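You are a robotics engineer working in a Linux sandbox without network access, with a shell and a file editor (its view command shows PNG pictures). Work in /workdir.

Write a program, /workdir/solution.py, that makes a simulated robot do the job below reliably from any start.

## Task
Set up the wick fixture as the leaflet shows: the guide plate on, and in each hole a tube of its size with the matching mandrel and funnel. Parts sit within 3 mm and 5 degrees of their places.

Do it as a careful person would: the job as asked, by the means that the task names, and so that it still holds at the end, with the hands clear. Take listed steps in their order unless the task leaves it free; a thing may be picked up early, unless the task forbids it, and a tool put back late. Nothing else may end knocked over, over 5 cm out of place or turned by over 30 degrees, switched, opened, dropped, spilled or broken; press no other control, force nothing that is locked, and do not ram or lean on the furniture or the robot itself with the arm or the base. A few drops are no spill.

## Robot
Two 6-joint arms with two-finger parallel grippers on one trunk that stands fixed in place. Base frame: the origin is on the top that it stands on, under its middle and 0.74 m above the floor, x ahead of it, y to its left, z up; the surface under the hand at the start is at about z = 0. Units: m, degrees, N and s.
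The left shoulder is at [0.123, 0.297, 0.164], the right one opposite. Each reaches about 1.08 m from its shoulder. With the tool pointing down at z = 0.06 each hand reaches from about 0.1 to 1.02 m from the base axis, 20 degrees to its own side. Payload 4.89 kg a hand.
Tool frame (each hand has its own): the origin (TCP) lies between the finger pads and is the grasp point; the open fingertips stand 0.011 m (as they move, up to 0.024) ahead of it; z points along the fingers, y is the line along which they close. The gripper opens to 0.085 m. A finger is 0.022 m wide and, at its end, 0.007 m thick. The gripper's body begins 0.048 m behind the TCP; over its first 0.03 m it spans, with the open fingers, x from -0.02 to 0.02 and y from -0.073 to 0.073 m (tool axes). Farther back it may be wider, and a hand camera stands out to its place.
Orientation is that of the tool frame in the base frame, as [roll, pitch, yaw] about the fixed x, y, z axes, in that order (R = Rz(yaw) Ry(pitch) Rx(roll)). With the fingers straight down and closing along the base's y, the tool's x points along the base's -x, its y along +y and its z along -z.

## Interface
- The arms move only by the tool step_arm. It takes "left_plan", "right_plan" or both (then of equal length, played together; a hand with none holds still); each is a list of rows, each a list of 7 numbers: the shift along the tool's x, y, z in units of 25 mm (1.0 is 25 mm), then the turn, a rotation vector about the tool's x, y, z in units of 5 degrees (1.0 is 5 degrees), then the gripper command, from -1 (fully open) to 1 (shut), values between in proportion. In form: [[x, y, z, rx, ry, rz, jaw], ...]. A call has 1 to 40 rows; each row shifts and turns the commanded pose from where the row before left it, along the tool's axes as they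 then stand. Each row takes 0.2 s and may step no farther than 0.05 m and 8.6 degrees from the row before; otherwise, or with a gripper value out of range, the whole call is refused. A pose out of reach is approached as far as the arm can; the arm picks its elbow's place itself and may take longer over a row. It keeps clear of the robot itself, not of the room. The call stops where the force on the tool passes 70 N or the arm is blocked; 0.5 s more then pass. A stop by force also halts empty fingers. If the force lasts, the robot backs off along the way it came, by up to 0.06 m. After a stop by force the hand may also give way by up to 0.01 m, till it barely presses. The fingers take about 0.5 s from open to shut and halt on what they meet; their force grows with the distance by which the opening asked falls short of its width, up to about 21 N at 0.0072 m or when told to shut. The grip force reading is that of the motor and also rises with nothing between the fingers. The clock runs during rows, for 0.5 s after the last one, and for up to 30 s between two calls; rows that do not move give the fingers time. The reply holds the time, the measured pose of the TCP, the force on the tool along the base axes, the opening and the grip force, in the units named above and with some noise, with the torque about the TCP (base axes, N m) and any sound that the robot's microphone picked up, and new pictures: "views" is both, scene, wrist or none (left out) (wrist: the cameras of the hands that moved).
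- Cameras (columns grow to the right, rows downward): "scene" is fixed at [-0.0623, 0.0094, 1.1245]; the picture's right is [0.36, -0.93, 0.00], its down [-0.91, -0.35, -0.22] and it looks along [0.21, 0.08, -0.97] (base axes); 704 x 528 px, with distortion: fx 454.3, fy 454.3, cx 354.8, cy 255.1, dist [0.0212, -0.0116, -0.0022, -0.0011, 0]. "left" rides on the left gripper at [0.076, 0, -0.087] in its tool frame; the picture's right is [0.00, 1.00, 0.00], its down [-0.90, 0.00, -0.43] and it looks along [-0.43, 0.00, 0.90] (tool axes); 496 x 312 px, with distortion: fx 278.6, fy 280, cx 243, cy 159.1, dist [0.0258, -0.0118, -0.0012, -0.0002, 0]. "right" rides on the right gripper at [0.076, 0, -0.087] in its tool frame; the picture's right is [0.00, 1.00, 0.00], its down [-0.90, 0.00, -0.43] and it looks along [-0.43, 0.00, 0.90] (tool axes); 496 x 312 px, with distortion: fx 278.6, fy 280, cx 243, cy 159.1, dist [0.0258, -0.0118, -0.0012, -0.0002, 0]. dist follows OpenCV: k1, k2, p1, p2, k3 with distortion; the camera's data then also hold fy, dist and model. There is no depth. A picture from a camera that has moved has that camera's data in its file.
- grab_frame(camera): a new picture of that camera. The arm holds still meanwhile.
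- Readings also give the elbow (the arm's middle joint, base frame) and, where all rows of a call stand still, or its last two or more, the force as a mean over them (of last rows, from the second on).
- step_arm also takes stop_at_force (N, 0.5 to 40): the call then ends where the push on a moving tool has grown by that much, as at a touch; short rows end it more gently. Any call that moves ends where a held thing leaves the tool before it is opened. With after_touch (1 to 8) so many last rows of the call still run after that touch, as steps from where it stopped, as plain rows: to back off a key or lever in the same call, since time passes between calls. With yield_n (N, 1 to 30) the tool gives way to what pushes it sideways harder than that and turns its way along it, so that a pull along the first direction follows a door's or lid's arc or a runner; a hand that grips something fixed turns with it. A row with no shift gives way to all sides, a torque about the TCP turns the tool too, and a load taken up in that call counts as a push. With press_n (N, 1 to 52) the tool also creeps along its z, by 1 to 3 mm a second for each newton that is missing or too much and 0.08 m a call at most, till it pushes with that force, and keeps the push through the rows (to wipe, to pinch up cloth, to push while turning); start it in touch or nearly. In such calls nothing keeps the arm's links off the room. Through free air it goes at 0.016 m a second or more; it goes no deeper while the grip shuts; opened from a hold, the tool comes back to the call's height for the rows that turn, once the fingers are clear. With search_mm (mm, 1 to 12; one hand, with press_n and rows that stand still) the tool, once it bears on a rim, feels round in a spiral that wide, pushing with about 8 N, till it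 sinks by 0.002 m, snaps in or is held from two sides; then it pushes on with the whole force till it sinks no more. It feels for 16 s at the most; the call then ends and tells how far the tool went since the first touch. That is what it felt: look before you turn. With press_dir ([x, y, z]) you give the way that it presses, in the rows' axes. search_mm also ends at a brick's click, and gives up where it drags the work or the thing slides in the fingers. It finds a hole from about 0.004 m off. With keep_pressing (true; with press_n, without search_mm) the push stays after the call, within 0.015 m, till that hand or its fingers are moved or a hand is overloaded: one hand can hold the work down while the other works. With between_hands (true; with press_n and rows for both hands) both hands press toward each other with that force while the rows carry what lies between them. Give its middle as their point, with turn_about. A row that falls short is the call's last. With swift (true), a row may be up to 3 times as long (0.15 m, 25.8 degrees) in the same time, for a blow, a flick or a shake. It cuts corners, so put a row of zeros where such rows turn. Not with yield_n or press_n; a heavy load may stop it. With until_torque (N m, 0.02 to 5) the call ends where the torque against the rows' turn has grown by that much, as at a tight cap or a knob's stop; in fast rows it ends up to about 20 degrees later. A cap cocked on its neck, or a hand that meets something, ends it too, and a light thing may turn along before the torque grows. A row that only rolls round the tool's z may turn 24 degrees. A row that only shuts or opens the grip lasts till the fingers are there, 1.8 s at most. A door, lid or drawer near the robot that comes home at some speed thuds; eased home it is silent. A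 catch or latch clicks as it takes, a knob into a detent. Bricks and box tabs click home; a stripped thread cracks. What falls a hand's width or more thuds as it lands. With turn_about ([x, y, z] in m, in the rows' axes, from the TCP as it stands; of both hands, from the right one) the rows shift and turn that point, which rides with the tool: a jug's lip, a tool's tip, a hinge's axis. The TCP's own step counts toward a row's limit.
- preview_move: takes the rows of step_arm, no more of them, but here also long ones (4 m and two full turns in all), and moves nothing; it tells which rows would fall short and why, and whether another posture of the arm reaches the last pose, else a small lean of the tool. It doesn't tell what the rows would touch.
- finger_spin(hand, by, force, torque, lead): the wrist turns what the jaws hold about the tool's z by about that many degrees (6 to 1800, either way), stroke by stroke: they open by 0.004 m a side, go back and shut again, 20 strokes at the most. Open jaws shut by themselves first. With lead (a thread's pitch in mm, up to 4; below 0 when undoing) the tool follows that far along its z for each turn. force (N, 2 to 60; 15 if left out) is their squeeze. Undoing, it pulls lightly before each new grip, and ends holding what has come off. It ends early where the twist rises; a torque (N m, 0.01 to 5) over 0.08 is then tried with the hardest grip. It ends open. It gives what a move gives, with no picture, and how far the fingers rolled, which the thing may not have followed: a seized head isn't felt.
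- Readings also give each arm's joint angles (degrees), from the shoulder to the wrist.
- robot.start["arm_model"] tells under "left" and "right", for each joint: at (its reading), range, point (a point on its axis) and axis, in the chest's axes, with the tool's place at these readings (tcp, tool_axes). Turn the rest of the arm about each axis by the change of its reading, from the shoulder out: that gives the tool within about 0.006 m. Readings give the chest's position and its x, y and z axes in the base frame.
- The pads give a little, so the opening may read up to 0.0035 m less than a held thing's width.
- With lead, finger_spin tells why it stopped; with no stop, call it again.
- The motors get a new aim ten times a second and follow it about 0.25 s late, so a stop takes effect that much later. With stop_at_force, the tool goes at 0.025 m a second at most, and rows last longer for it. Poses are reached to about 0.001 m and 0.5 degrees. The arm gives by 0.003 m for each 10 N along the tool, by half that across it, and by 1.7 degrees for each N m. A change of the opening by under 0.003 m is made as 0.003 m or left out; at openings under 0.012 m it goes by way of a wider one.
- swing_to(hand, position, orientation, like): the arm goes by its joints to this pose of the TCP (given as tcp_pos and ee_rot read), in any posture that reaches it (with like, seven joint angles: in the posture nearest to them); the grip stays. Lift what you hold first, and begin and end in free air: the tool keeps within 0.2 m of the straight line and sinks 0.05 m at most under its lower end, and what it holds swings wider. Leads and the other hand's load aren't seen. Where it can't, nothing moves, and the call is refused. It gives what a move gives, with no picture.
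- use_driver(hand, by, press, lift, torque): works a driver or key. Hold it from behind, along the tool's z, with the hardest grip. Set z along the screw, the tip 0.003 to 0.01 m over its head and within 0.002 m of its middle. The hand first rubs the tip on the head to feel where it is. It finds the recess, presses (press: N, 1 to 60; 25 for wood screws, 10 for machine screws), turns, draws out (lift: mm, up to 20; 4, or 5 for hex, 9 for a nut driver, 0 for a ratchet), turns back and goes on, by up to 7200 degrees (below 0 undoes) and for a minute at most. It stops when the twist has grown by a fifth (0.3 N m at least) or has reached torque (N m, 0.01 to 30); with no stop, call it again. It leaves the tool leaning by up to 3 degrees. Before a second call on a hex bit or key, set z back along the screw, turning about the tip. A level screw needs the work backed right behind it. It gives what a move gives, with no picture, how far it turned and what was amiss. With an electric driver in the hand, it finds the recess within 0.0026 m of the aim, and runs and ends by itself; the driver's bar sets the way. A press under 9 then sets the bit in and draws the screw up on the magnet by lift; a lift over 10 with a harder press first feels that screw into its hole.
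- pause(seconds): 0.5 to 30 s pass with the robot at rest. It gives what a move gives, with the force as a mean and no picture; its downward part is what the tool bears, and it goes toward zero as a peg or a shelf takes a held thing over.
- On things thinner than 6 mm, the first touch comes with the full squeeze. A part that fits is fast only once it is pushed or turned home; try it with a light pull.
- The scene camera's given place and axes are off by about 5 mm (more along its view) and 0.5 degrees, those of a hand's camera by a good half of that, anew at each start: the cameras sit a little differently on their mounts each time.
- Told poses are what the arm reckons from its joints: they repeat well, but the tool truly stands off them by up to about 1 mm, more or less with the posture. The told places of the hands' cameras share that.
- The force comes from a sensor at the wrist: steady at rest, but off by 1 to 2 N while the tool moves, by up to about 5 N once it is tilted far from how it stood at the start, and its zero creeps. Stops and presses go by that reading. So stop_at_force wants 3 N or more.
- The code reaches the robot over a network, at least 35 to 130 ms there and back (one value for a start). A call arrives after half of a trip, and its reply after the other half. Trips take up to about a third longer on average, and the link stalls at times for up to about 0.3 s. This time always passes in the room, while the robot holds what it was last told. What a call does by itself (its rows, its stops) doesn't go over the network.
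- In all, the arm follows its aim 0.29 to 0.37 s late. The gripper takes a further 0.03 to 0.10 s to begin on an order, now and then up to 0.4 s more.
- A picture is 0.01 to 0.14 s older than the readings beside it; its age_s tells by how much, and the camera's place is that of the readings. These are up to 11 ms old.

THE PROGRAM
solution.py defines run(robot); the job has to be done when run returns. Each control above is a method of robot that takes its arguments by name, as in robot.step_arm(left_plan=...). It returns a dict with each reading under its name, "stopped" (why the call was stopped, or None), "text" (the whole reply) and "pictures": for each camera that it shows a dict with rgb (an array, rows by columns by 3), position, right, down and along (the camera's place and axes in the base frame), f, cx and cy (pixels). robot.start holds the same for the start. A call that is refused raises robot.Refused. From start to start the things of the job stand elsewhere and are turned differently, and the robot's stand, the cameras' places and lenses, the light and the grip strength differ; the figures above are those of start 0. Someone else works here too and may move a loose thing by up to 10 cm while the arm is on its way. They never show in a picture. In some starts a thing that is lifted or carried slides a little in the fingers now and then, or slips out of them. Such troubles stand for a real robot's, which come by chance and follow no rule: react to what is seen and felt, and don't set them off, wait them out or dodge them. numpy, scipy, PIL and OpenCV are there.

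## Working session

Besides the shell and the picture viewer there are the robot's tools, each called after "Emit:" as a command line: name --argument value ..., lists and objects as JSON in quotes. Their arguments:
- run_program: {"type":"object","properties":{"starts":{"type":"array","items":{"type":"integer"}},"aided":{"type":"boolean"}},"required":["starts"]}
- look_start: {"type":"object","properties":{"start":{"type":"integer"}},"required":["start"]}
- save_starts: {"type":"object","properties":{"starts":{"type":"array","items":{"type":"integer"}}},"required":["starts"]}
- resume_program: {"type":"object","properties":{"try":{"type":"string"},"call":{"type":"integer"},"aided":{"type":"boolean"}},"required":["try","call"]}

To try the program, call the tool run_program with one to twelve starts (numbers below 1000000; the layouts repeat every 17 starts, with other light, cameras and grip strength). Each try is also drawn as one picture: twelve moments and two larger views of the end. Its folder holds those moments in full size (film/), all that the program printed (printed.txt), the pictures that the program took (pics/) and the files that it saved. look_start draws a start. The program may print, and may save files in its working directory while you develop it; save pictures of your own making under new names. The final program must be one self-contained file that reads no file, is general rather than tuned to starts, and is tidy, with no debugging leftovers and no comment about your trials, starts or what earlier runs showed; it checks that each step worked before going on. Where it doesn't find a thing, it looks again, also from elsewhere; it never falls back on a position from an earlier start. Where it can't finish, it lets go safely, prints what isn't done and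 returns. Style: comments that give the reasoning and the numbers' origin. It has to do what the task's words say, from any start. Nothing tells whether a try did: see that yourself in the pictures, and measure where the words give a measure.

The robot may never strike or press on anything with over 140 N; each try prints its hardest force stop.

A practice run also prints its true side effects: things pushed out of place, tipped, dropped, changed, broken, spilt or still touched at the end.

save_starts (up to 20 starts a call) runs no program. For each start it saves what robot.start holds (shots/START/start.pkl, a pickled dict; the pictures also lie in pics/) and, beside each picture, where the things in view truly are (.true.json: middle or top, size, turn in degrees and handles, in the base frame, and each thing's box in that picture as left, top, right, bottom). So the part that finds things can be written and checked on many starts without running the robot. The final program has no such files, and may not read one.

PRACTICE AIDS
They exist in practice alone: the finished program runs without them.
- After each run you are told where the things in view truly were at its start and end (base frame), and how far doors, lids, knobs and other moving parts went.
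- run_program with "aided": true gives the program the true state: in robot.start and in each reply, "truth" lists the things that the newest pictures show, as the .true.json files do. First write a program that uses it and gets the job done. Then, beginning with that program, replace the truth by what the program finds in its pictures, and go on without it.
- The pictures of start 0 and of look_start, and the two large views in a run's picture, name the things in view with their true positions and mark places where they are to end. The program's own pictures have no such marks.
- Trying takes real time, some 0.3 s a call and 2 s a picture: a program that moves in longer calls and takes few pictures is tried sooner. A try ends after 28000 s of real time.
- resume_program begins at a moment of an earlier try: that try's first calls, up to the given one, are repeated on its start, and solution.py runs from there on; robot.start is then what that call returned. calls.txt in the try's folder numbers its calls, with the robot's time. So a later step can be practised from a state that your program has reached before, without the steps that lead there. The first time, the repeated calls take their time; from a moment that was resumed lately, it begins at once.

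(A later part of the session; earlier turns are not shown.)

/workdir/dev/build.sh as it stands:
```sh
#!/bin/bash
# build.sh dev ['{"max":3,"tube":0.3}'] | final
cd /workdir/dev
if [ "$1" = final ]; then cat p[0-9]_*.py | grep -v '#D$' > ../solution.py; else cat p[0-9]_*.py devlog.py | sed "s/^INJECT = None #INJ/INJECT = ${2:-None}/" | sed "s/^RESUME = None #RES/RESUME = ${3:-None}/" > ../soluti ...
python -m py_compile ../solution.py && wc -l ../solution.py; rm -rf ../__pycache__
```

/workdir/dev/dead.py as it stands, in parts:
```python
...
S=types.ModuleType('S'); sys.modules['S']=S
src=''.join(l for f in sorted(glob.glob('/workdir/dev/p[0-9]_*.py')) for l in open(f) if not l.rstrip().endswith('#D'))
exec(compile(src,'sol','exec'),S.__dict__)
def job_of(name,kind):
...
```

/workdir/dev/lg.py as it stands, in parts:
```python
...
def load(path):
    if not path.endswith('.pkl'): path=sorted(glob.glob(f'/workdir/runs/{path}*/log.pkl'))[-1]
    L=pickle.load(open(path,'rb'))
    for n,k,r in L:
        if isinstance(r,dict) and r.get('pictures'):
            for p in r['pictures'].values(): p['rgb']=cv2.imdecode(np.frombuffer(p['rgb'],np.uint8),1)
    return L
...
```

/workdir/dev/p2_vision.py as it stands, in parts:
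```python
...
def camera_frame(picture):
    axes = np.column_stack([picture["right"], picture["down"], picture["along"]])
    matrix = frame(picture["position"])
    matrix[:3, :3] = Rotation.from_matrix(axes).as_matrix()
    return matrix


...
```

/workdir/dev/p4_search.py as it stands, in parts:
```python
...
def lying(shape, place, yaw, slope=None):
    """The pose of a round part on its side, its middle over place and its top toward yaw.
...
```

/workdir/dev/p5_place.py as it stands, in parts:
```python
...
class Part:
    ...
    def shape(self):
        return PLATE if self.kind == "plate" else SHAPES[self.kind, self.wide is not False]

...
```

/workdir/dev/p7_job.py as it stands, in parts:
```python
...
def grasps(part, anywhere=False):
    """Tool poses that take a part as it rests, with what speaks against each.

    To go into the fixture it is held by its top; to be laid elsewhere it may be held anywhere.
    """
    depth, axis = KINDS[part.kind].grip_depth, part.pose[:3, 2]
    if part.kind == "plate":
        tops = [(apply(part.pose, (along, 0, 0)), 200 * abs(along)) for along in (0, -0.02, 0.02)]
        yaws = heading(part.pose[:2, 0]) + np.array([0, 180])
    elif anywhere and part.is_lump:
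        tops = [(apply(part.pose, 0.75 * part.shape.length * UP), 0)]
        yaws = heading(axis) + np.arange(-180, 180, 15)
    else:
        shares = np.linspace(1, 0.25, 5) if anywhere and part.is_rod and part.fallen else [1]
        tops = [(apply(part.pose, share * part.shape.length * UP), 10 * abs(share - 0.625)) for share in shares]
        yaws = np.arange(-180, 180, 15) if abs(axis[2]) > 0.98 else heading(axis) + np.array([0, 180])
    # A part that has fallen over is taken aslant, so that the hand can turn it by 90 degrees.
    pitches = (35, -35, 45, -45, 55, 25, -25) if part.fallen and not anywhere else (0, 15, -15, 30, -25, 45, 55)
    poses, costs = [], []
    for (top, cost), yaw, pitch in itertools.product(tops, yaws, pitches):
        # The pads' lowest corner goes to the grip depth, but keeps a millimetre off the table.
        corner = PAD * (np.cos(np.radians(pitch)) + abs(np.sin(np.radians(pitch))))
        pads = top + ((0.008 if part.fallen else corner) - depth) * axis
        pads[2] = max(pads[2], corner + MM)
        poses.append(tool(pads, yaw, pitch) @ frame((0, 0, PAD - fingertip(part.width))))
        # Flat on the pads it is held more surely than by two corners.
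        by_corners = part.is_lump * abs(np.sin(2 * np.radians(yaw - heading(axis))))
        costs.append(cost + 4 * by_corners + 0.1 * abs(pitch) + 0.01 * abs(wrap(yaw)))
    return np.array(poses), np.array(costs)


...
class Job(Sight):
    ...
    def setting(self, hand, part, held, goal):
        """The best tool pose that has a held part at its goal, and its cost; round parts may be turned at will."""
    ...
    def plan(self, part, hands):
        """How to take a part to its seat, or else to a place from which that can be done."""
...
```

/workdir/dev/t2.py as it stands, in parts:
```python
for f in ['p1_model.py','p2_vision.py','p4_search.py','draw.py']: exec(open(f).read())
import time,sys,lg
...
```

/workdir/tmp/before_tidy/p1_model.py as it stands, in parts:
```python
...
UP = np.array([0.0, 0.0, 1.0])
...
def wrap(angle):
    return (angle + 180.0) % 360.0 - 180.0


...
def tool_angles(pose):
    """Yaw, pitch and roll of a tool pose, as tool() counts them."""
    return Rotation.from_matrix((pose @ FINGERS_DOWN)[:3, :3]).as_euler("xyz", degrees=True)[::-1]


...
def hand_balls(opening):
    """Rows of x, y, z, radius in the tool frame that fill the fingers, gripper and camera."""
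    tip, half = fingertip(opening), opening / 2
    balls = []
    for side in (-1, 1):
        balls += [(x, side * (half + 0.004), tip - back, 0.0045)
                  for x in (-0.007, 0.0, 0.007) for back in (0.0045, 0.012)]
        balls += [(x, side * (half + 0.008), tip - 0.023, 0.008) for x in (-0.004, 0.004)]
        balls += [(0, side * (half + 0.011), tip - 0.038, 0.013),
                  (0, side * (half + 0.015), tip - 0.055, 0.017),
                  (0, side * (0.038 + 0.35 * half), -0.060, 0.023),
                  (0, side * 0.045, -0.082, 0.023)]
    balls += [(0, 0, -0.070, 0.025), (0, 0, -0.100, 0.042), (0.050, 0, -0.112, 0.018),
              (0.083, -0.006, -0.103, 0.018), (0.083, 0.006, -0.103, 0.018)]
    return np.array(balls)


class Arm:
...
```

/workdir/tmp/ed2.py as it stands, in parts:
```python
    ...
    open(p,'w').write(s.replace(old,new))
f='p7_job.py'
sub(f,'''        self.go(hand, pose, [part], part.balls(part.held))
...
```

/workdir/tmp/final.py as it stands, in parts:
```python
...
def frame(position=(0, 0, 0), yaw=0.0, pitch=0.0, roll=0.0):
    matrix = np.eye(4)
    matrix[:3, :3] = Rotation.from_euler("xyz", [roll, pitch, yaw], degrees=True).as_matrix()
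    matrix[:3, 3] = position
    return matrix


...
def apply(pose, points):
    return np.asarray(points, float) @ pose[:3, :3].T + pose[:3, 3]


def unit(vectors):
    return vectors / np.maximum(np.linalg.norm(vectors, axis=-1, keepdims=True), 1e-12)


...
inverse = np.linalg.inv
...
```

```bash
cd /workdir; python - <<'E'
import pickle, numpy as np, cv2
L=pickle.load(open('runs/037_start76/log.pkl','rb'))
def im(i):
    while L[i][0]!='grab_frame': i-=1
    p=list(L[i][2]['pictures'].values())[0]; return cv2.imdecode(np.frombuffer(p['rgb'],np.uint8),1)[...,::-1]
for i in (443,444,445,446,697,698,810,811):
    n,kw,r=L[i]
    if n=='step_arm':
        s='left' if 'left_plan' in kw else 'right'
        print(i,s,{k:v for k,v in kw.items() if 'plan' not in k and 'dir' not in k},r[s+'_tcp_pos'],r[s+'_ee_rot'],r[s+'_wrist_force'],r[s+'_wrist_torque'],r[s+'_gripper_width'],(r['stopped'] or '')[:30])
cv2.imwrite('tmp/p76.png',np.vstack([np.hstack([im(440),im(698)]),np.hstack([im(709),im(811)])]))
E
grep "leaflet\|\] racks" runs/037_start76/debug.txt | cut -c1-200; awk '$1=="[835"{on=1} on' runs/037_start76/debug.txt | grep "gripped\|plan\|SETBACK" | head -4 | cut -c1-150
```

```text
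443 left {} [0.4396, 0.5001, 0.3599] [179.9, 0.0, -179.9] [-0.5, -0.1, -0.1] [0.01, -0.07, 0.01] 0.0 
445 left {} [0.4419, -0.2611, 0.0807] [179.9, 0.0, -85.1] [-0.9, 0.9, -0.3] [-0.12, -0.12, 0.01] 0.0 
446 left {'stop_at_force': 3.0} [0.4419, -0.2613, 0.052] [179.9, 0.1, -85.2] [-1.0, -0.2, 1.0] [0.01, -0.14, 0.02] 0.0 stopped in row 17 (left hand):
697 right {} [0.4433, -0.2308, 0.0717] [-179.9, -15.0, -176.6] [0.2, -0.1, 0.8] [0.01, -0.01, 0.03] 0.0499 
698 right {'stop_at_force': 4.0} [0.4447, -0.2306, 0.0354] [-179.9, -14.9, -176.6] [0.1, -0.2, -0.1] [0.02, 0.02, 0.0] 0.0499 stopped in row 12 (right hand)
810 left {} [0.3954, 0.01, 0.0704] [-179.9, 0.0, 1.3] [-0.5, 0.4, 0.3] [-0.03, -0.06, 0.02] 0.0499 
811 left {'stop_at_force': 4.0} [0.3954, 0.0103, 0.0346] [-179.9, 0.2, 1.3] [-0.4, 0.5, 1.6] [-0.07, 0.02, 0.03] 0.0499 stopped in row 12 (left hand):
[30 t25] leaflet [475.0,-73.0,0.0][-6.0,0.0,0.0] 0.81
[68 t64] racks [0.8066,0.5922,0.0544,0.0148,0.0066,-0.003] [400.0,250.0,40.0][90.0,-0.0,0.0] [400.0,-310.0,40.0][90.0,-0.0,0.0] [0.2529192268848419, 0.009659798815846443]
[835 t1186] plan wide funnel left 9.332 [0.3987,0.0102,0.0266] [-178.6213,-15.0,0.0] [194.2,30.2,10.0][0.0,80.0,0.0]
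[839 t1193] plan wide funnel left 9.11 [0.3986,0.0102,0.0266] [-177.9932,-15.0,0.0] [194.2,30.2,10.0][0.0,80.0,0.0]
[845 t1201] gripped 0.0389 [0.4,1.0,-0.2] [0.3305,-0.4786,0.5422]
[863 t1231] plan wide funnel left 9.075 [0.2188,0.0142,0.027] [-57.3812,25.0,-0.0] None
```

View /workdir/tmp/p76.png

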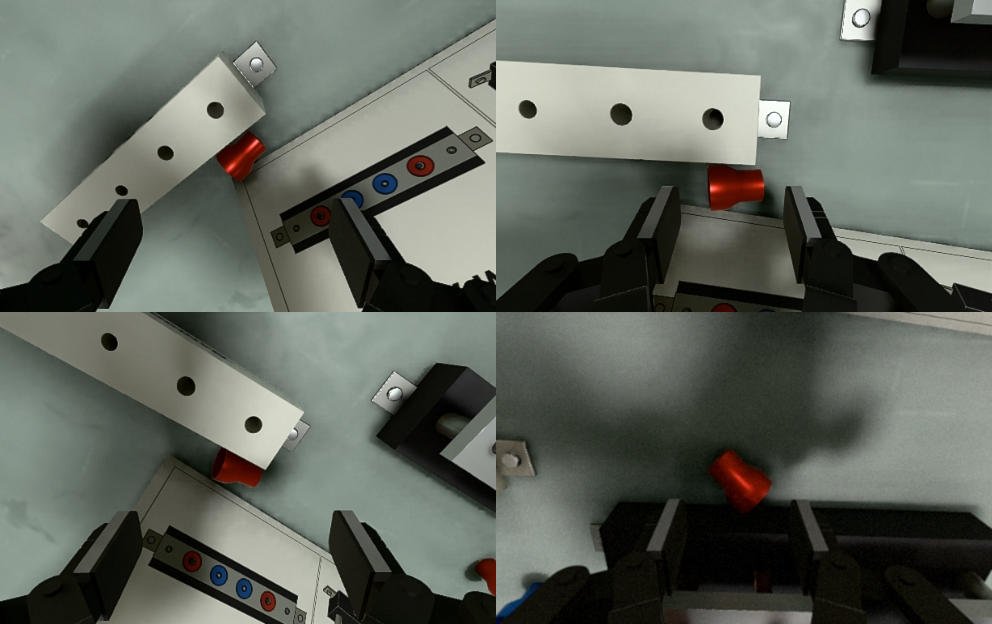

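```bash
cd /workdir; cat > solution.py <<'E'
import numpy as np
def run(robot):
    jaw = 1 - 2 * 0.050 / 0.085
    def show(tag, r): print(tag, r["left_tcp_pos"], r["left_wrist_force"], r["left_wrist_torque"], (r["stopped"] or "")[:18])
    z = robot.start["left_tcp_pos"][2]
    for goal in (0.045, 0.038, 0.034, 0.031, 0.028, 0.0255):
        r = robot.step_arm(left_plan=[[0, 0, (z - goal) / 0.025 / 4, 0, 0, 0, jaw]] * 4 + [[0, 0, 0, 0, 0, 0, jaw]] * 4); z = goal
        show("step", r)
        if abs(r["left_wrist_force"][2]) > 10: break
    robot.grab_frame(camera="left")
    for k in range(3):
        z = r["left_tcp_pos"][2]
        r = robot.step_arm(left_plan=[[0, 0, (z - 0.0705) / 0.025 / 3, 0, 0, 0, jaw]] * 3 + [[0, 0, 0, 0, 0, 0, jaw]] * 2)
        r = robot.step_arm(left_plan=[[0, 0, (r["left_tcp_pos"][2] - 0.0255) / 0.025 / 12, 0, 0, 0, jaw]] * 12, stop_at_force=4.0); show("feel", r)
E
```

```text
(no output)
```

Emit:
resume_program --try "037_start76" --call 810 --aided true

```text
start 76: the program ran to its end; ended at 1160 s after 12 calls; force stops 0; side effects: wick tube1 is still touched; wick mandrel1 is still touched; picture: runs/038_start76/film.png
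truly, at the start (base frame, m): guide plate middle [0.141, 0.161, 0.005], turned 91.0 degrees; wide copper tube middle [0.4, 0.272, 0.06], turned -90.0 degrees; thick mandrel middle [0.4, -0.243, 0.068], turned -90.0 degrees; wide funnel middle [0.414, -0.11, 0.016], turned -82.0 degrees; narrow copper tube middle [0.4, 0.317, 0.06], turned -90.0 degrees; thin mandrel middle [0.4, -0.334, 0.068], turned -90.0 degrees; narrow funnel middle [0.285, 0.163, 0.016], turned 98.0 degrees; narrow copper tube middle [0.4, 0.182, 0.06], turned -90.0 degrees; thin mandrel middle [0.401, -0.379, 0.068], turned -90.0 degrees; narrow funnel middle [0.243, -0.067, 0.016], turned -57.0 degrees; wide copper tube middle [0.4, 0.227, 0.06], turned -90.0 degrees; thick mandrel middle [0.4, -0.288, 0.068], turned -90.0 degrees; wide funnel middle [0.417, 0.029, 0.016], turned 84.0 degrees; wick leaflet middle [0.574, -0.082, 0.133], turned -96.0 degrees
truly, at the end (base frame, m): guide plate middle [0.34, -0.03, 0.067], turned 90.0 degrees; wide copper tube middle [0.34, 0.037, 0.063], turned -45.0 degrees; wide funnel middle [0.435, -0.219, 0.013], turned -8.0 degrees; narrow copper tube middle [0.34, -0.007, 0.063], turned -135.0 degrees; thin mandrel middle [0.34, -0.007, 0.083], turned -61.0 degrees; narrow funnel middle [0.285, 0.163, 0.016], turned 98.0 degrees; narrow copper tube middle [0.34, -0.052, 0.063], turned -135.0 degrees; thin mandrel middle [0.34, -0.052, 0.083], turned -112.0 degrees; narrow funnel middle [0.243, -0.067, 0.016], turned -57.0 degrees; wide copper tube middle [0.34, -0.097, 0.063], turned 0.0 degrees; thick mandrel middle [0.34, -0.096, 0.083], turned -60.0 degrees; wide funnel middle [0.396, 0.011, 0.012], turned 130.0 degrees; wick leaflet middle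 [0.577, -0.082, 0.133], turned -96.0 degrees
step [0.3953, 0.0101, 0.0457] [-0.4, 0.5, -0.5] [-0.06, -0.05, 0.02] 
step [0.3958, 0.01, 0.0387] [-0.1, 0.6, 0.4] [-0.06, 0.0, 0.02] 
step [0.3955, 0.0102, 0.0348] [0.0, 0.3, 0.4] [-0.04, 0.05, 0.02] 
step [0.3962, 0.0098, 0.0342] [-0.1, 0.7, 6.3] [-0.17, 0.35, 0.01] 
step [0.3969, 0.01, 0.0336] [-0.9, 0.3, 12.3] [-0.23, 0.55, 0.01] 
feel [0.3953, 0.0105, 0.0346] [-0.7, 0.3, 0.6] [-0.05, -0.03, 0.02] stopped in row 12 
feel [0.3956, 0.01, 0.0347] [-0.9, 1.0, 1.1] [-0.14, -0.07, 0.03] stopped in row 12 
feel [0.3955, 0.0102, 0.0347] [-1.0, 0.5, 1.3] [-0.06, -0.08, 0.02] stopped in row 12
```

```bash
cd /workdir; dev/build.sh dev >/dev/null; cd dev; cat > t27.py <<'E'
import sys,pickle,glob,numpy as np,cv2
from dead import S
best=[]
for name in ('037_start74','037_start77','037_start76'):
    L=pickle.load(open(f'/workdir/runs/{name}/log.pkl','rb')); last=L[0][2]
    for i,(n,kw,r) in enumerate(L):
        if 'left_tcp_pos' in r: last=r
        if n=='grab_frame':
            cam=kw['camera']; o='left' if cam=='right' else 'right'; p=r['pictures'][cam]; a=last[o+'_ee_rot']
            T=S.frame(last[o+'_tcp_pos'],a[2],a[1],a[0]); C=S.camera_frame(p)
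            q=S.apply(S.inverse(C)@T,(0,0,-.115))
            if q[2]>.1 and abs(q[0]/q[2])<.6 and abs(q[1]/q[2])<.42:
                d=S.unit(S.apply(S.inverse(T),C[:3,3])-(0,0,-.115)); best.append((q[2]-.3*abs(d[1]),name,i,p,T,C,d))
best.sort(key=lambda b:b[0]); print(len(best)); ims=[]
for _,name,i,p,T,C,d in best[:1]+best[len(best)//3:len(best)//3+1]:
    im=cv2.resize(cv2.imdecode(np.frombuffer(p['rgb'],np.uint8),1)[...,::-1],None,fx=1.3,fy=1.3); im=np.clip(255*(im/255.)**.55,0,255).astype(np.uint8)
    for x in (-.053,-.042,0,.042):
        q=S.apply(S.inverse(C)@T,(x,0,-.111)); cv2.circle(im,(int(1.3*(p['f']*q[0]/q[2]+p['cx'])),int(1.3*(p['fy']*q[1]/q[2]+p['cy']))),2,(0,0,255) if x==-.053 else (0,255,0),-1)
    ims.append(im); print(name,i,np.round(d,2))
if ims: cv2.imwrite('/workdir/tmp/h.png',np.hstack(ims))
E
python t27.py; ls ../runs/038_start76/film
```

```text
12
037_start74 722 [ 0.16  0.98 -0.08]
037_start76 1216 [-0.4  -0.77  0.5 ]
00_0s.png
01_35s.png
02_88s.png
03_128s.png
04_183s.png
05_259s.png
06_415s.png
07_572s.png
08_707s.png
09_827s.png
10_1023s.png
11_1160s.png
```

View /workdir/tmp/h.png

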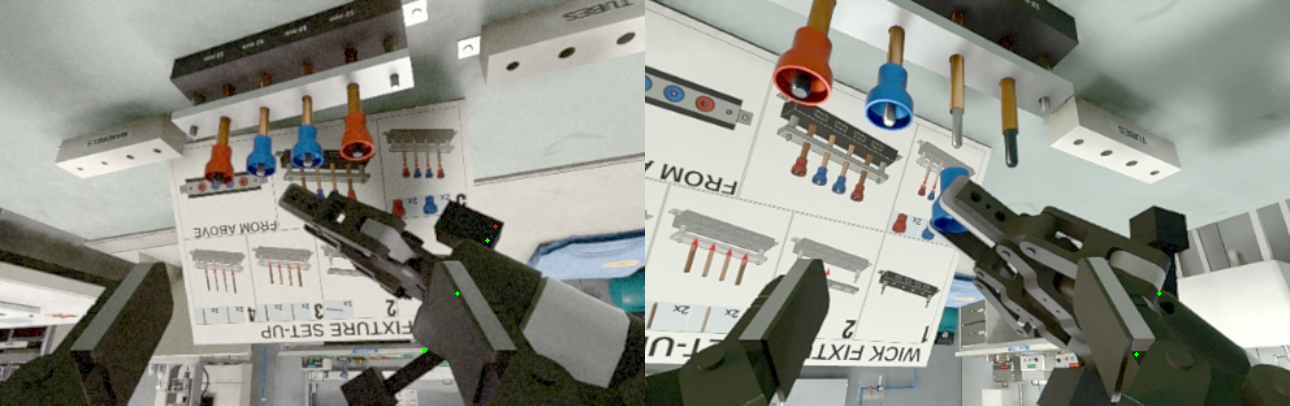

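```bash
cd /workdir/dev; cat >> t27.py <<'E'
import itertools
def box(lo,hi):
    c=np.array(list(itertools.product(*zip(lo,hi)))); return [(a,b) for a in c for b in c if (a!=b).sum()==1]
ims=[]
for _,name,i,p,T,C,d in [best[0],best[4],best[7],best[10]]:
    im=cv2.imdecode(np.frombuffer(p['rgb'],np.uint8),1)[...,::-1]; im=np.clip(255*(im/255.)**.45,0,255).astype(np.uint8)
    def px(x):
        q=S.apply(S.inverse(C)@T,x); return np.array([p['f']*q[0]/q[2]+p['cx'],p['fy']*q[1]/q[2]+p['cy']])
    c=px((-.042,0,-.098)); k=4; M=np.array([[k,0,150-k*c[0]],[0,k,150-k*c[1]]]); im=cv2.warpAffine(np.ascontiguousarray(im),M,(300,300),flags=cv2.INTER_CUBIC)
    for a,b in box(eval(sys.argv[1]),eval(sys.argv[2])): cv2.line(im,*[tuple(np.round(k*(px(e)-c)+150).astype(int).tolist()) for e in (a,b)],(0,255,0),1)
    ims.append(im); print(name,i,np.round(d,2))
cv2.imwrite('/workdir/tmp/h.png',np.hstack(ims))
E
python t27.py "(-.057,-.013,-.116)" "(-.034,.013,-.080)" | tail -4
```

```text
037_start74 722 [ 0.16  0.98 -0.08]
037_start76 1216 [-0.4  -0.77  0.5 ]
037_start77 510 [-0.56 -0.82 -0.06]
037_start74 510 [ 0.57 -0.46  0.67]
```

View /workdir/tmp/h.png

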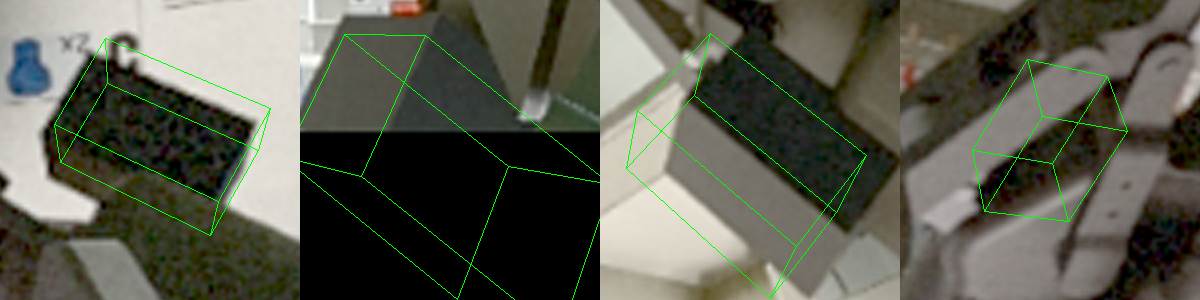

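```bash
cd /workdir; cat > tmp/ed3.py <<'E'
def sub(f, old, new):
    p='/workdir/dev/'+f; s=open(p).read()
    assert s.count(old)==1, (f, s.count(old), old[:70])
    open(p,'w').write(s.replace(old,new))
sub('p1_model.py','''              (0.083, -0.006, -0.103, 0.018), (0.083, 0.006, -0.103, 0.018)]
''','''              (0.083, -0.006, -0.103, 0.018), (0.083, 0.006, -0.103, 0.018)]
    # Opposite the camera a box stands out to 53 mm, as the other hand's camera shows it.
    balls += [(-0.042, y, z, 0.014) for y in (-0.007, 0.007) for z in (-0.090, -0.105)]
''')
f='p7_job.py'
sub(f,'''    if part.kind == "plate":
        tops = [(apply(part.pose, (along, 0, 0)), 200 * abs(along)) for along in (0, -0.02, 0.02)]
''','''    asides = [0]        # how far the pads may be set off its middle, across the jaws' line
    if part.kind == "plate":
        tops, asides = [(part.middle, 0)], [0, -0.02, 0.02]
''')
sub(f,'''        tops = [(apply(part.pose, 0.75 * part.shape.length * UP), 0)]
''','''        tops, asides = [(apply(part.pose, 0.75 * part.shape.length * UP), 0)], [0, -0.005, 0.005]
''')
sub(f,'''    # A part that has fallen over is taken aslant, so that the hand can turn it by 90 degrees.
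    pitches = (35, -35, 45, -45, 55, 25, -25) if part.fallen and not anywhere else (0, 15, -15, 30, -25, 45, 55)
    poses, costs = [], []
    for (top, cost), yaw, pitch in itertools.product(tops, yaws, pitches):
''','''    if axis[2] < -0.98:
        pitches = (55, -45)     # from its head onto its side is 100 degrees: all that the table leaves the hand
    elif part.fallen and not anywhere:
        pitches = (35, -35, 45, -45, 55, 25, -25)       # aslant, so that the hand can turn it upright
    else:
        pitches = (0, 15, -15, 30, -25, 45, 55)
    poses, costs = [], []
    for (top, cost), aside, yaw, pitch in itertools.product(tops, asides, yaws, pitches):
''')
sub(f,'''        pads = top + ((0.008 if part.fallen else corner) - depth) * axis
''','''        pads = top + ((0.008 if part.fallen else corner) - depth) * axis + apply(frame(yaw=yaw), (aside, 0, 0))
''')
sub(f,'''        costs.append(cost + 4 * by_corners + 0.1 * abs(pitch) + 0.01 * abs(wrap(yaw)))
''','''        costs.append(cost + 200 * abs(aside) + 4 * by_corners + 0.1 * abs(pitch) + 0.01 * abs(wrap(yaw)))
''')
E
python tmp/ed3.py; cd dev; cat > t28.py <<'E'
import numpy as np,time
from dead import S,job_of
def show(job,part,tag):
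    t=time.time()
    try:
        p=job.plan(part,job.hands); s=p.stopover
        print(tag,p.hand.side,round(p.cost,1),np.round(S.tool_angles(p.grasp)),None if s is None else (np.round(s[:2,3],2),np.round(S.tool_angles(job.setting(p.hand,part,S.inverse(p.grasp)@part.pose,s)[0]))),round(time.time()-t,1))
    except S.Setback as e: print(tag,e,round(time.time()-t,1))
job,part=job_of('037_start76','funnel')
for y in (-.255,-.245,-.235,-.228):
    part.pose=S.lying(part.shape,(.4415+(y+.255)*-.05,y),-85); show(job,part,f'alley {y}')
part.pose=S.lying(part.shape,(.396,.011),-133); show(job,part,'block')
for x,y in ((.2,.04),(.28,-.03),(.41,0),(.45,-.45),(.1,-.1)):
    part.pose=S.frame((x,y,.032),pitch=180); show(job,part,f'head {x,y}')
E
OMP_NUM_THREADS=1 python t28.py
```

```text
alley -0.255 no hand can take the wide funnel where it is 0.5
alley -0.245 no hand can take the wide funnel where it is 0.5
alley -0.235 right 11.8 [ 5. -0.  0.] (array([ 0.49, -0.39]), array([90., -0.,  0.])) 0.7
alley -0.228 right 13.5 [ 5. -0.  0.] (array([ 0.28, -0.22]), array([-135.,    0.,    0.])) 0.8
block left 14.6 [-163.  -15.    0.] (array([0.19, 0.03]), array([-30., -15.,   0.])) 0.8
head (0.2, 0.04) right 13.8 [45. 55. -0.] (array([0.2 , 0.02]), array([ 45., -45.,   0.])) 1.1
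head (0.28, -0.03) right 21.5 [135.  55.   0.] (array([0.2 , 0.02]), array([ 45., -45.,   0.])) 0.6
head (0.41, 0) no hand can take the wide funnel where it is 0.1
head (0.45, -0.45) right 11.3 [ 0. 55.  0.] (array([ 0.44, -0.46]), array([ 45., -45.,  -0.])) 1.3
head (0.1, -0.1) right 15.5 [ 15. -45.   0.] (array([ 0.13, -0.15]), array([180.,  55.,  -0.])) 2.8
```

```bash
cd /workdir; n=$(grep -c . runs/037_start81/calls.txt); echo $n; sed -n '588,592p' runs/037_start81/calls.txt; dev/build.sh dev None '("037_start81","funnel",[True],True,((204,42,32),(0,180)))'
```

```text
808
588 813.0 s step_arm
589 813.1 s grab_frame
590 813.3 s preview_move
591 816.7 s step_arm
592 816.8 s grab_frame
2107 ../solution.py
```

Emit:
resume_program --try "037_start81" --call 590 --aided true

```text
start 81: the program ran to its end; ended at 946 s after 79 calls; force stops 0; side effects: none; picture: runs/039_start81/film.png
truly, at the start (base frame, m): guide plate middle [0.193, 0.368, 0.005], turned -72.0 degrees; wide copper tube middle [0.4, 0.372, 0.06], turned -90.0 degrees; thick mandrel middle [0.4, -0.143, 0.068], turned -90.0 degrees; wide funnel middle [0.291, -0.171, 0.016], turned 137.0 degrees; narrow copper tube middle [0.4, 0.417, 0.06], turned -90.0 degrees; thin mandrel middle [0.4, -0.234, 0.068], turned -90.0 degrees; narrow funnel middle [0.304, -0.282, 0.016], turned 140.0 degrees; narrow copper tube middle [0.4, 0.282, 0.06], turned -90.0 degrees; thin mandrel middle [0.401, -0.279, 0.068], turned -90.0 degrees; narrow funnel middle [0.228, -0.098, 0.016], turned 175.0 degrees; wide copper tube middle [0.4, 0.327, 0.06], turned -90.0 degrees; thick mandrel middle [0.4, -0.188, 0.068], turned -90.0 degrees; wide funnel middle [0.267, 0.056, 0.016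], turned 45.0 degrees; wick leaflet middle [0.57, 0.052, 0.133], turned -84.0 degrees
truly, at the end (base frame, m): guide plate middle [0.34, 0.07, 0.067], turned 90.0 degrees; wide copper tube middle [0.34, 0.137, 0.063], turned -135.0 degrees; thick mandrel middle [0.339, 0.137, 0.083], turned -90.0 degrees; wide funnel middle [0.34, 0.003, 0.124], turned 63.0 degrees; narrow copper tube middle [0.34, 0.093, 0.063], turned -135.0 degrees; thin mandrel middle [0.341, 0.093, 0.083], turned -60.0 degrees; narrow funnel middle [0.304, -0.282, 0.016], turned 140.0 degrees; narrow copper tube middle [0.34, 0.048, 0.063], turned -133.0 degrees; thin mandrel middle [0.34, 0.048, 0.083], turned -60.0 degrees; narrow funnel middle [0.228, -0.098, 0.016], turned 175.0 degrees; wide copper tube middle [0.34, 0.003, 0.063], turned -90.0 degrees; thick mandrel middle [0.34, 0.003, 0.082], turned -120.0 degrees; wide funnel middle [0.339, 0.137, 0.124], turned -41.0 degrees
calls 80 pics 20 sim 945.9 cpu 18
```

```bash
cd /workdir; grep "plan\|gripped\|SETBACK\|check" runs/039_start81/debug.txt | cut -c1-130; dev/build.sh dev '{"max":4,"tube":0.35,"mandrel":0.35,"funnel":0.5,"plate":0.5}'
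```

```text
[9 t835] plan wide funnel left 12.96 [0.2095,0.0509,0.0235] [60.0,55.0,-0.0] [198.9,59.0,10.0][45.0,80.0,-0.0]
[13 t845] plan wide funnel left 12.96 [0.2096,0.0508,0.0235] [60.0,55.0,-0.0] [198.9,59.0,10.0][45.0,80.0,-0.0]
[19 t853] gripped 0.0267 [0.8,2.5,1.3] [0.5308,-0.2388,-0.6966]
[37 t879] plan wide funnel left 9.428 [0.214,0.0818,0.027] [47.7884,25.0,0.0] None
[41 t885] plan wide funnel left 9.427 [0.214,0.0816,0.027] [47.7222,25.0,-0.0] None
[47 t893] gripped 0.028 [0.9,0.8,1.3] [0.0127,-0.0652,0.0421]
[74 t936] check wide funnel [-0.6,0.5,0.2][-0.0,-0.2,0.1] 0.7943 T[wide [0.2,0.2,0.3] tilt 0 yaw -41.0]
2107 ../solution.py
```

Emit:
run_program --starts '[82,77,73]' --aided true

```text
start 82: the program ran to its end; ended at 845 s after 610 calls; force stops 0; side effects: none; picture: runs/040_start82/film.png
truly, at the start (base frame, m): guide plate middle [0.198, 0.422, 0.005], turned -122.0 degrees; wide copper tube middle [0.35, 0.372, 0.06], turned -90.0 degrees; thick mandrel middle [0.35, -0.143, 0.068], turned -90.0 degrees; wide funnel middle [0.272, -0.162, 0.016], turned 19.0 degrees; narrow copper tube middle [0.35, 0.417, 0.06], turned -90.0 degrees; thin mandrel middle [0.35, -0.234, 0.068], turned -90.0 degrees; narrow copper tube middle [0.35, 0.282, 0.06], turned -90.0 degrees; thin mandrel middle [0.351, -0.278, 0.068], turned -90.0 degrees; narrow funnel middle [0.19, -0.231, 0.016], turned -153.0 degrees; wide copper tube middle [0.35, 0.327, 0.06], turned -90.0 degrees; thick mandrel middle [0.35, -0.188, 0.068], turned -90.0 degrees; wide funnel middle [0.137, 0.087, 0.016], turned 119.0 degrees; starter kit leaflet middle [0.851, -0.45, 0.133], turned 90.0 degrees; wick leaflet middle [0.54, 0.017, 0.133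], turned -90.0 degrees
truly, at the end (base frame, m): guide plate middle [0.29, 0.07, 0.067], turned 90.0 degrees; wide copper tube middle [0.29, 0.137, 0.063], turned -4.0 degrees; thick mandrel middle [0.29, 0.137, 0.082], turned -90.0 degrees; wide funnel middle [0.29, 0.137, 0.124], turned 81.0 degrees; narrow copper tube middle [0.29, 0.092, 0.063], turned -45.0 degrees; thin mandrel middle [0.289, 0.092, 0.083], turned -120.0 degrees; narrow funnel middle [0.29, 0.047, 0.124], turned -12.0 degrees; narrow copper tube middle [0.29, 0.048, 0.063], turned -135.0 degrees; thin mandrel middle [0.29, 0.048, 0.083], turned -88.0 degrees; narrow funnel middle [0.289, 0.092, 0.124], turned -91.0 degrees; wide copper tube middle [0.29, 0.002, 0.063], turned -90.0 degrees; thick mandrel middle [0.29, 0.002, 0.083], turned -120.0 degrees; wide funnel middle [0.29, 0.002, 0.124], turned 81.0 degrees
wide tube: INJECTED: the held thing left the tool
narrow mandrel: INJECTED: the held thing left the tool
wide funnel: INJECTED: the held thing left the tool
wide funnel: INJECTED: the held thing left the tool
The fixture is set up.
calls 611 pics 159 sim 844.5 cpu 80

start 77: the program ran to its end; ended at 1120 s after 771 calls; force stops 0; side effects: none; picture: runs/040_start77/film.png
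truly, at the start (base frame, m): guide plate middle [0.05, 0.255, 0.005], turned -40.0 degrees; wide copper tube middle [0.25, 0.322, 0.06], turned -90.0 degrees; thick mandrel middle [0.25, -0.193, 0.068], turned -90.0 degrees; narrow copper tube middle [0.25, 0.367, 0.06], turned -90.0 degrees; thin mandrel middle [0.25, -0.284, 0.068], turned -90.0 degrees; narrow funnel middle [0.105, -0.039, 0.016], turned -125.0 degrees; narrow copper tube middle [0.25, 0.232, 0.06], turned -90.0 degrees; thin mandrel middle [0.251, -0.328, 0.068], turned -90.0 degrees; narrow funnel middle [0.323, -0.234, 0.016], turned -92.0 degrees; wide copper tube middle [0.25, 0.277, 0.06], turned -90.0 degrees; thick mandrel middle [0.25, -0.238, 0.068], turned -90.0 degrees; wide funnel middle [0.132, -0.151, 0.016], turned 161.0 degrees; starter kit leaflet middle [0.751, -0.5, 0.133], turned 90.0 degrees; wick leaflet middle [0.407, 0.117, 0.133], turned -91.0 degrees
truly, at the end (base frame, m): guide plate middle [0.19, 0.02, 0.067], turned 90.0 degrees; wide copper tube middle [0.19, 0.088, 0.063], turned -138.0 degrees; thick mandrel middle [0.19, 0.089, 0.083], turned -90.0 degrees; wide funnel middle [0.19, -0.047, 0.124], turned -160.0 degrees; narrow copper tube middle [0.19, 0.043, 0.063], turned -15.0 degrees; thin mandrel middle [0.19, 0.044, 0.083], turned -59.0 degrees; narrow funnel middle [0.19, -0.003, 0.124], turned -19.0 degrees; narrow copper tube middle [0.19, -0.003, 0.063], turned -134.0 degrees; thin mandrel middle [0.191, -0.003, 0.083], turned -119.0 degrees; narrow funnel middle [0.19, 0.043, 0.124], turned -14.0 degrees; wide copper tube middle [0.19, -0.047, 0.063], turned -48.0 degrees; thick mandrel middle [0.19, -0.047, 0.082], turned -60.0 degrees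; wide funnel middle [0.191, 0.088, 0.124], turned 155.0 degrees; starter kit leaflet middle [0.751, -0.5, 0.133], turned 90.0 degrees
plate: stopped in row 6 (left hand): the held thing left the tool; the commanded pose is now the measured one
wide tube: INJECTED: the held thing left the tool
wide tube: INJECTED: the held thing left the tool
wide funnel: INJECTED: the held thing left the tool
narrow funnel: INJECTED: the held thing left the tool
The fixture is set up.
calls 772 pics 202 sim 1120.4 cpu 108

start 73: the program ran to its end; ended at 811 s after 559 calls; force stops 0; side effects: none; picture: runs/040_start73/film.png
truly, at the start (base frame, m): guide plate middle [0.49, 0.275, 0.005], turned 67.0 degrees; wide copper tube middle [0.4, 0.222, 0.06], turned -90.0 degrees; thick mandrel middle [0.4, -0.293, 0.068], turned -90.0 degrees; wide funnel middle [0.515, -0.442, 0.016], turned 10.0 degrees; narrow copper tube middle [0.4, 0.267, 0.06], turned -90.0 degrees; thin mandrel middle [0.4, -0.384, 0.068], turned -90.0 degrees; narrow copper tube middle [0.4, 0.132, 0.06], turned -90.0 degrees; thin mandrel middle [0.401, -0.429, 0.068], turned -90.0 degrees; narrow funnel middle [0.303, -0.309, 0.016], turned 162.0 degrees; wide copper tube middle [0.4, 0.177, 0.06], turned -90.0 degrees; thick mandrel middle [0.4, -0.338, 0.068], turned -90.0 degrees; wide funnel middle [0.41, 0.014, 0.016], turned 40.0 degrees; wick leaflet middle [0.576, -0.099, 0.133], turned -86.0 degrees
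truly, at the end (base frame, m): guide plate middle [0.34, -0.08, 0.067], turned 90.0 degrees; wide copper tube middle [0.341, -0.013, 0.063], turned -45.0 degrees; thick mandrel middle [0.341, -0.013, 0.083], turned -90.0 degrees; wide funnel middle [0.34, -0.147, 0.124], turned 53.0 degrees; narrow copper tube middle [0.341, -0.058, 0.063], turned -45.0 degrees; thin mandrel middle [0.341, -0.058, 0.083], turned -60.0 degrees; narrow funnel middle [0.34, -0.103, 0.124], turned 180.0 degrees; narrow copper tube middle [0.34, -0.103, 0.063], turned -135.0 degrees; thin mandrel middle [0.339, -0.103, 0.083], turned -120.0 degrees; narrow funnel middle [0.341, -0.058, 0.124], turned -138.0 degrees; wide copper tube middle [0.34, -0.147, 0.063], turned -91.0 degrees; thick mandrel middle [0.34, -0.147, 0.083], turned -106.0 degrees; wide funnel middle [0.341, -0.013, 0.124], turned 10.0 degrees
narrow funnel: INJECTED: the held thing left the tool
The fixture is set up.
calls 560 pics 144 sim 811.2 cpu 57
```

```bash
cd /workdir; dev/build.sh final; awk 'length>120{print FNR": "length}' solution.py; grep -c "dbg\|truth\|#D\|pickle" solution.py; md5sum solution.py; cp solution.py tmp/final_041.py
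```

```text
1961 ../solution.py
0
7374488dc1e3e31123c806c429e5b316  solution.py
```

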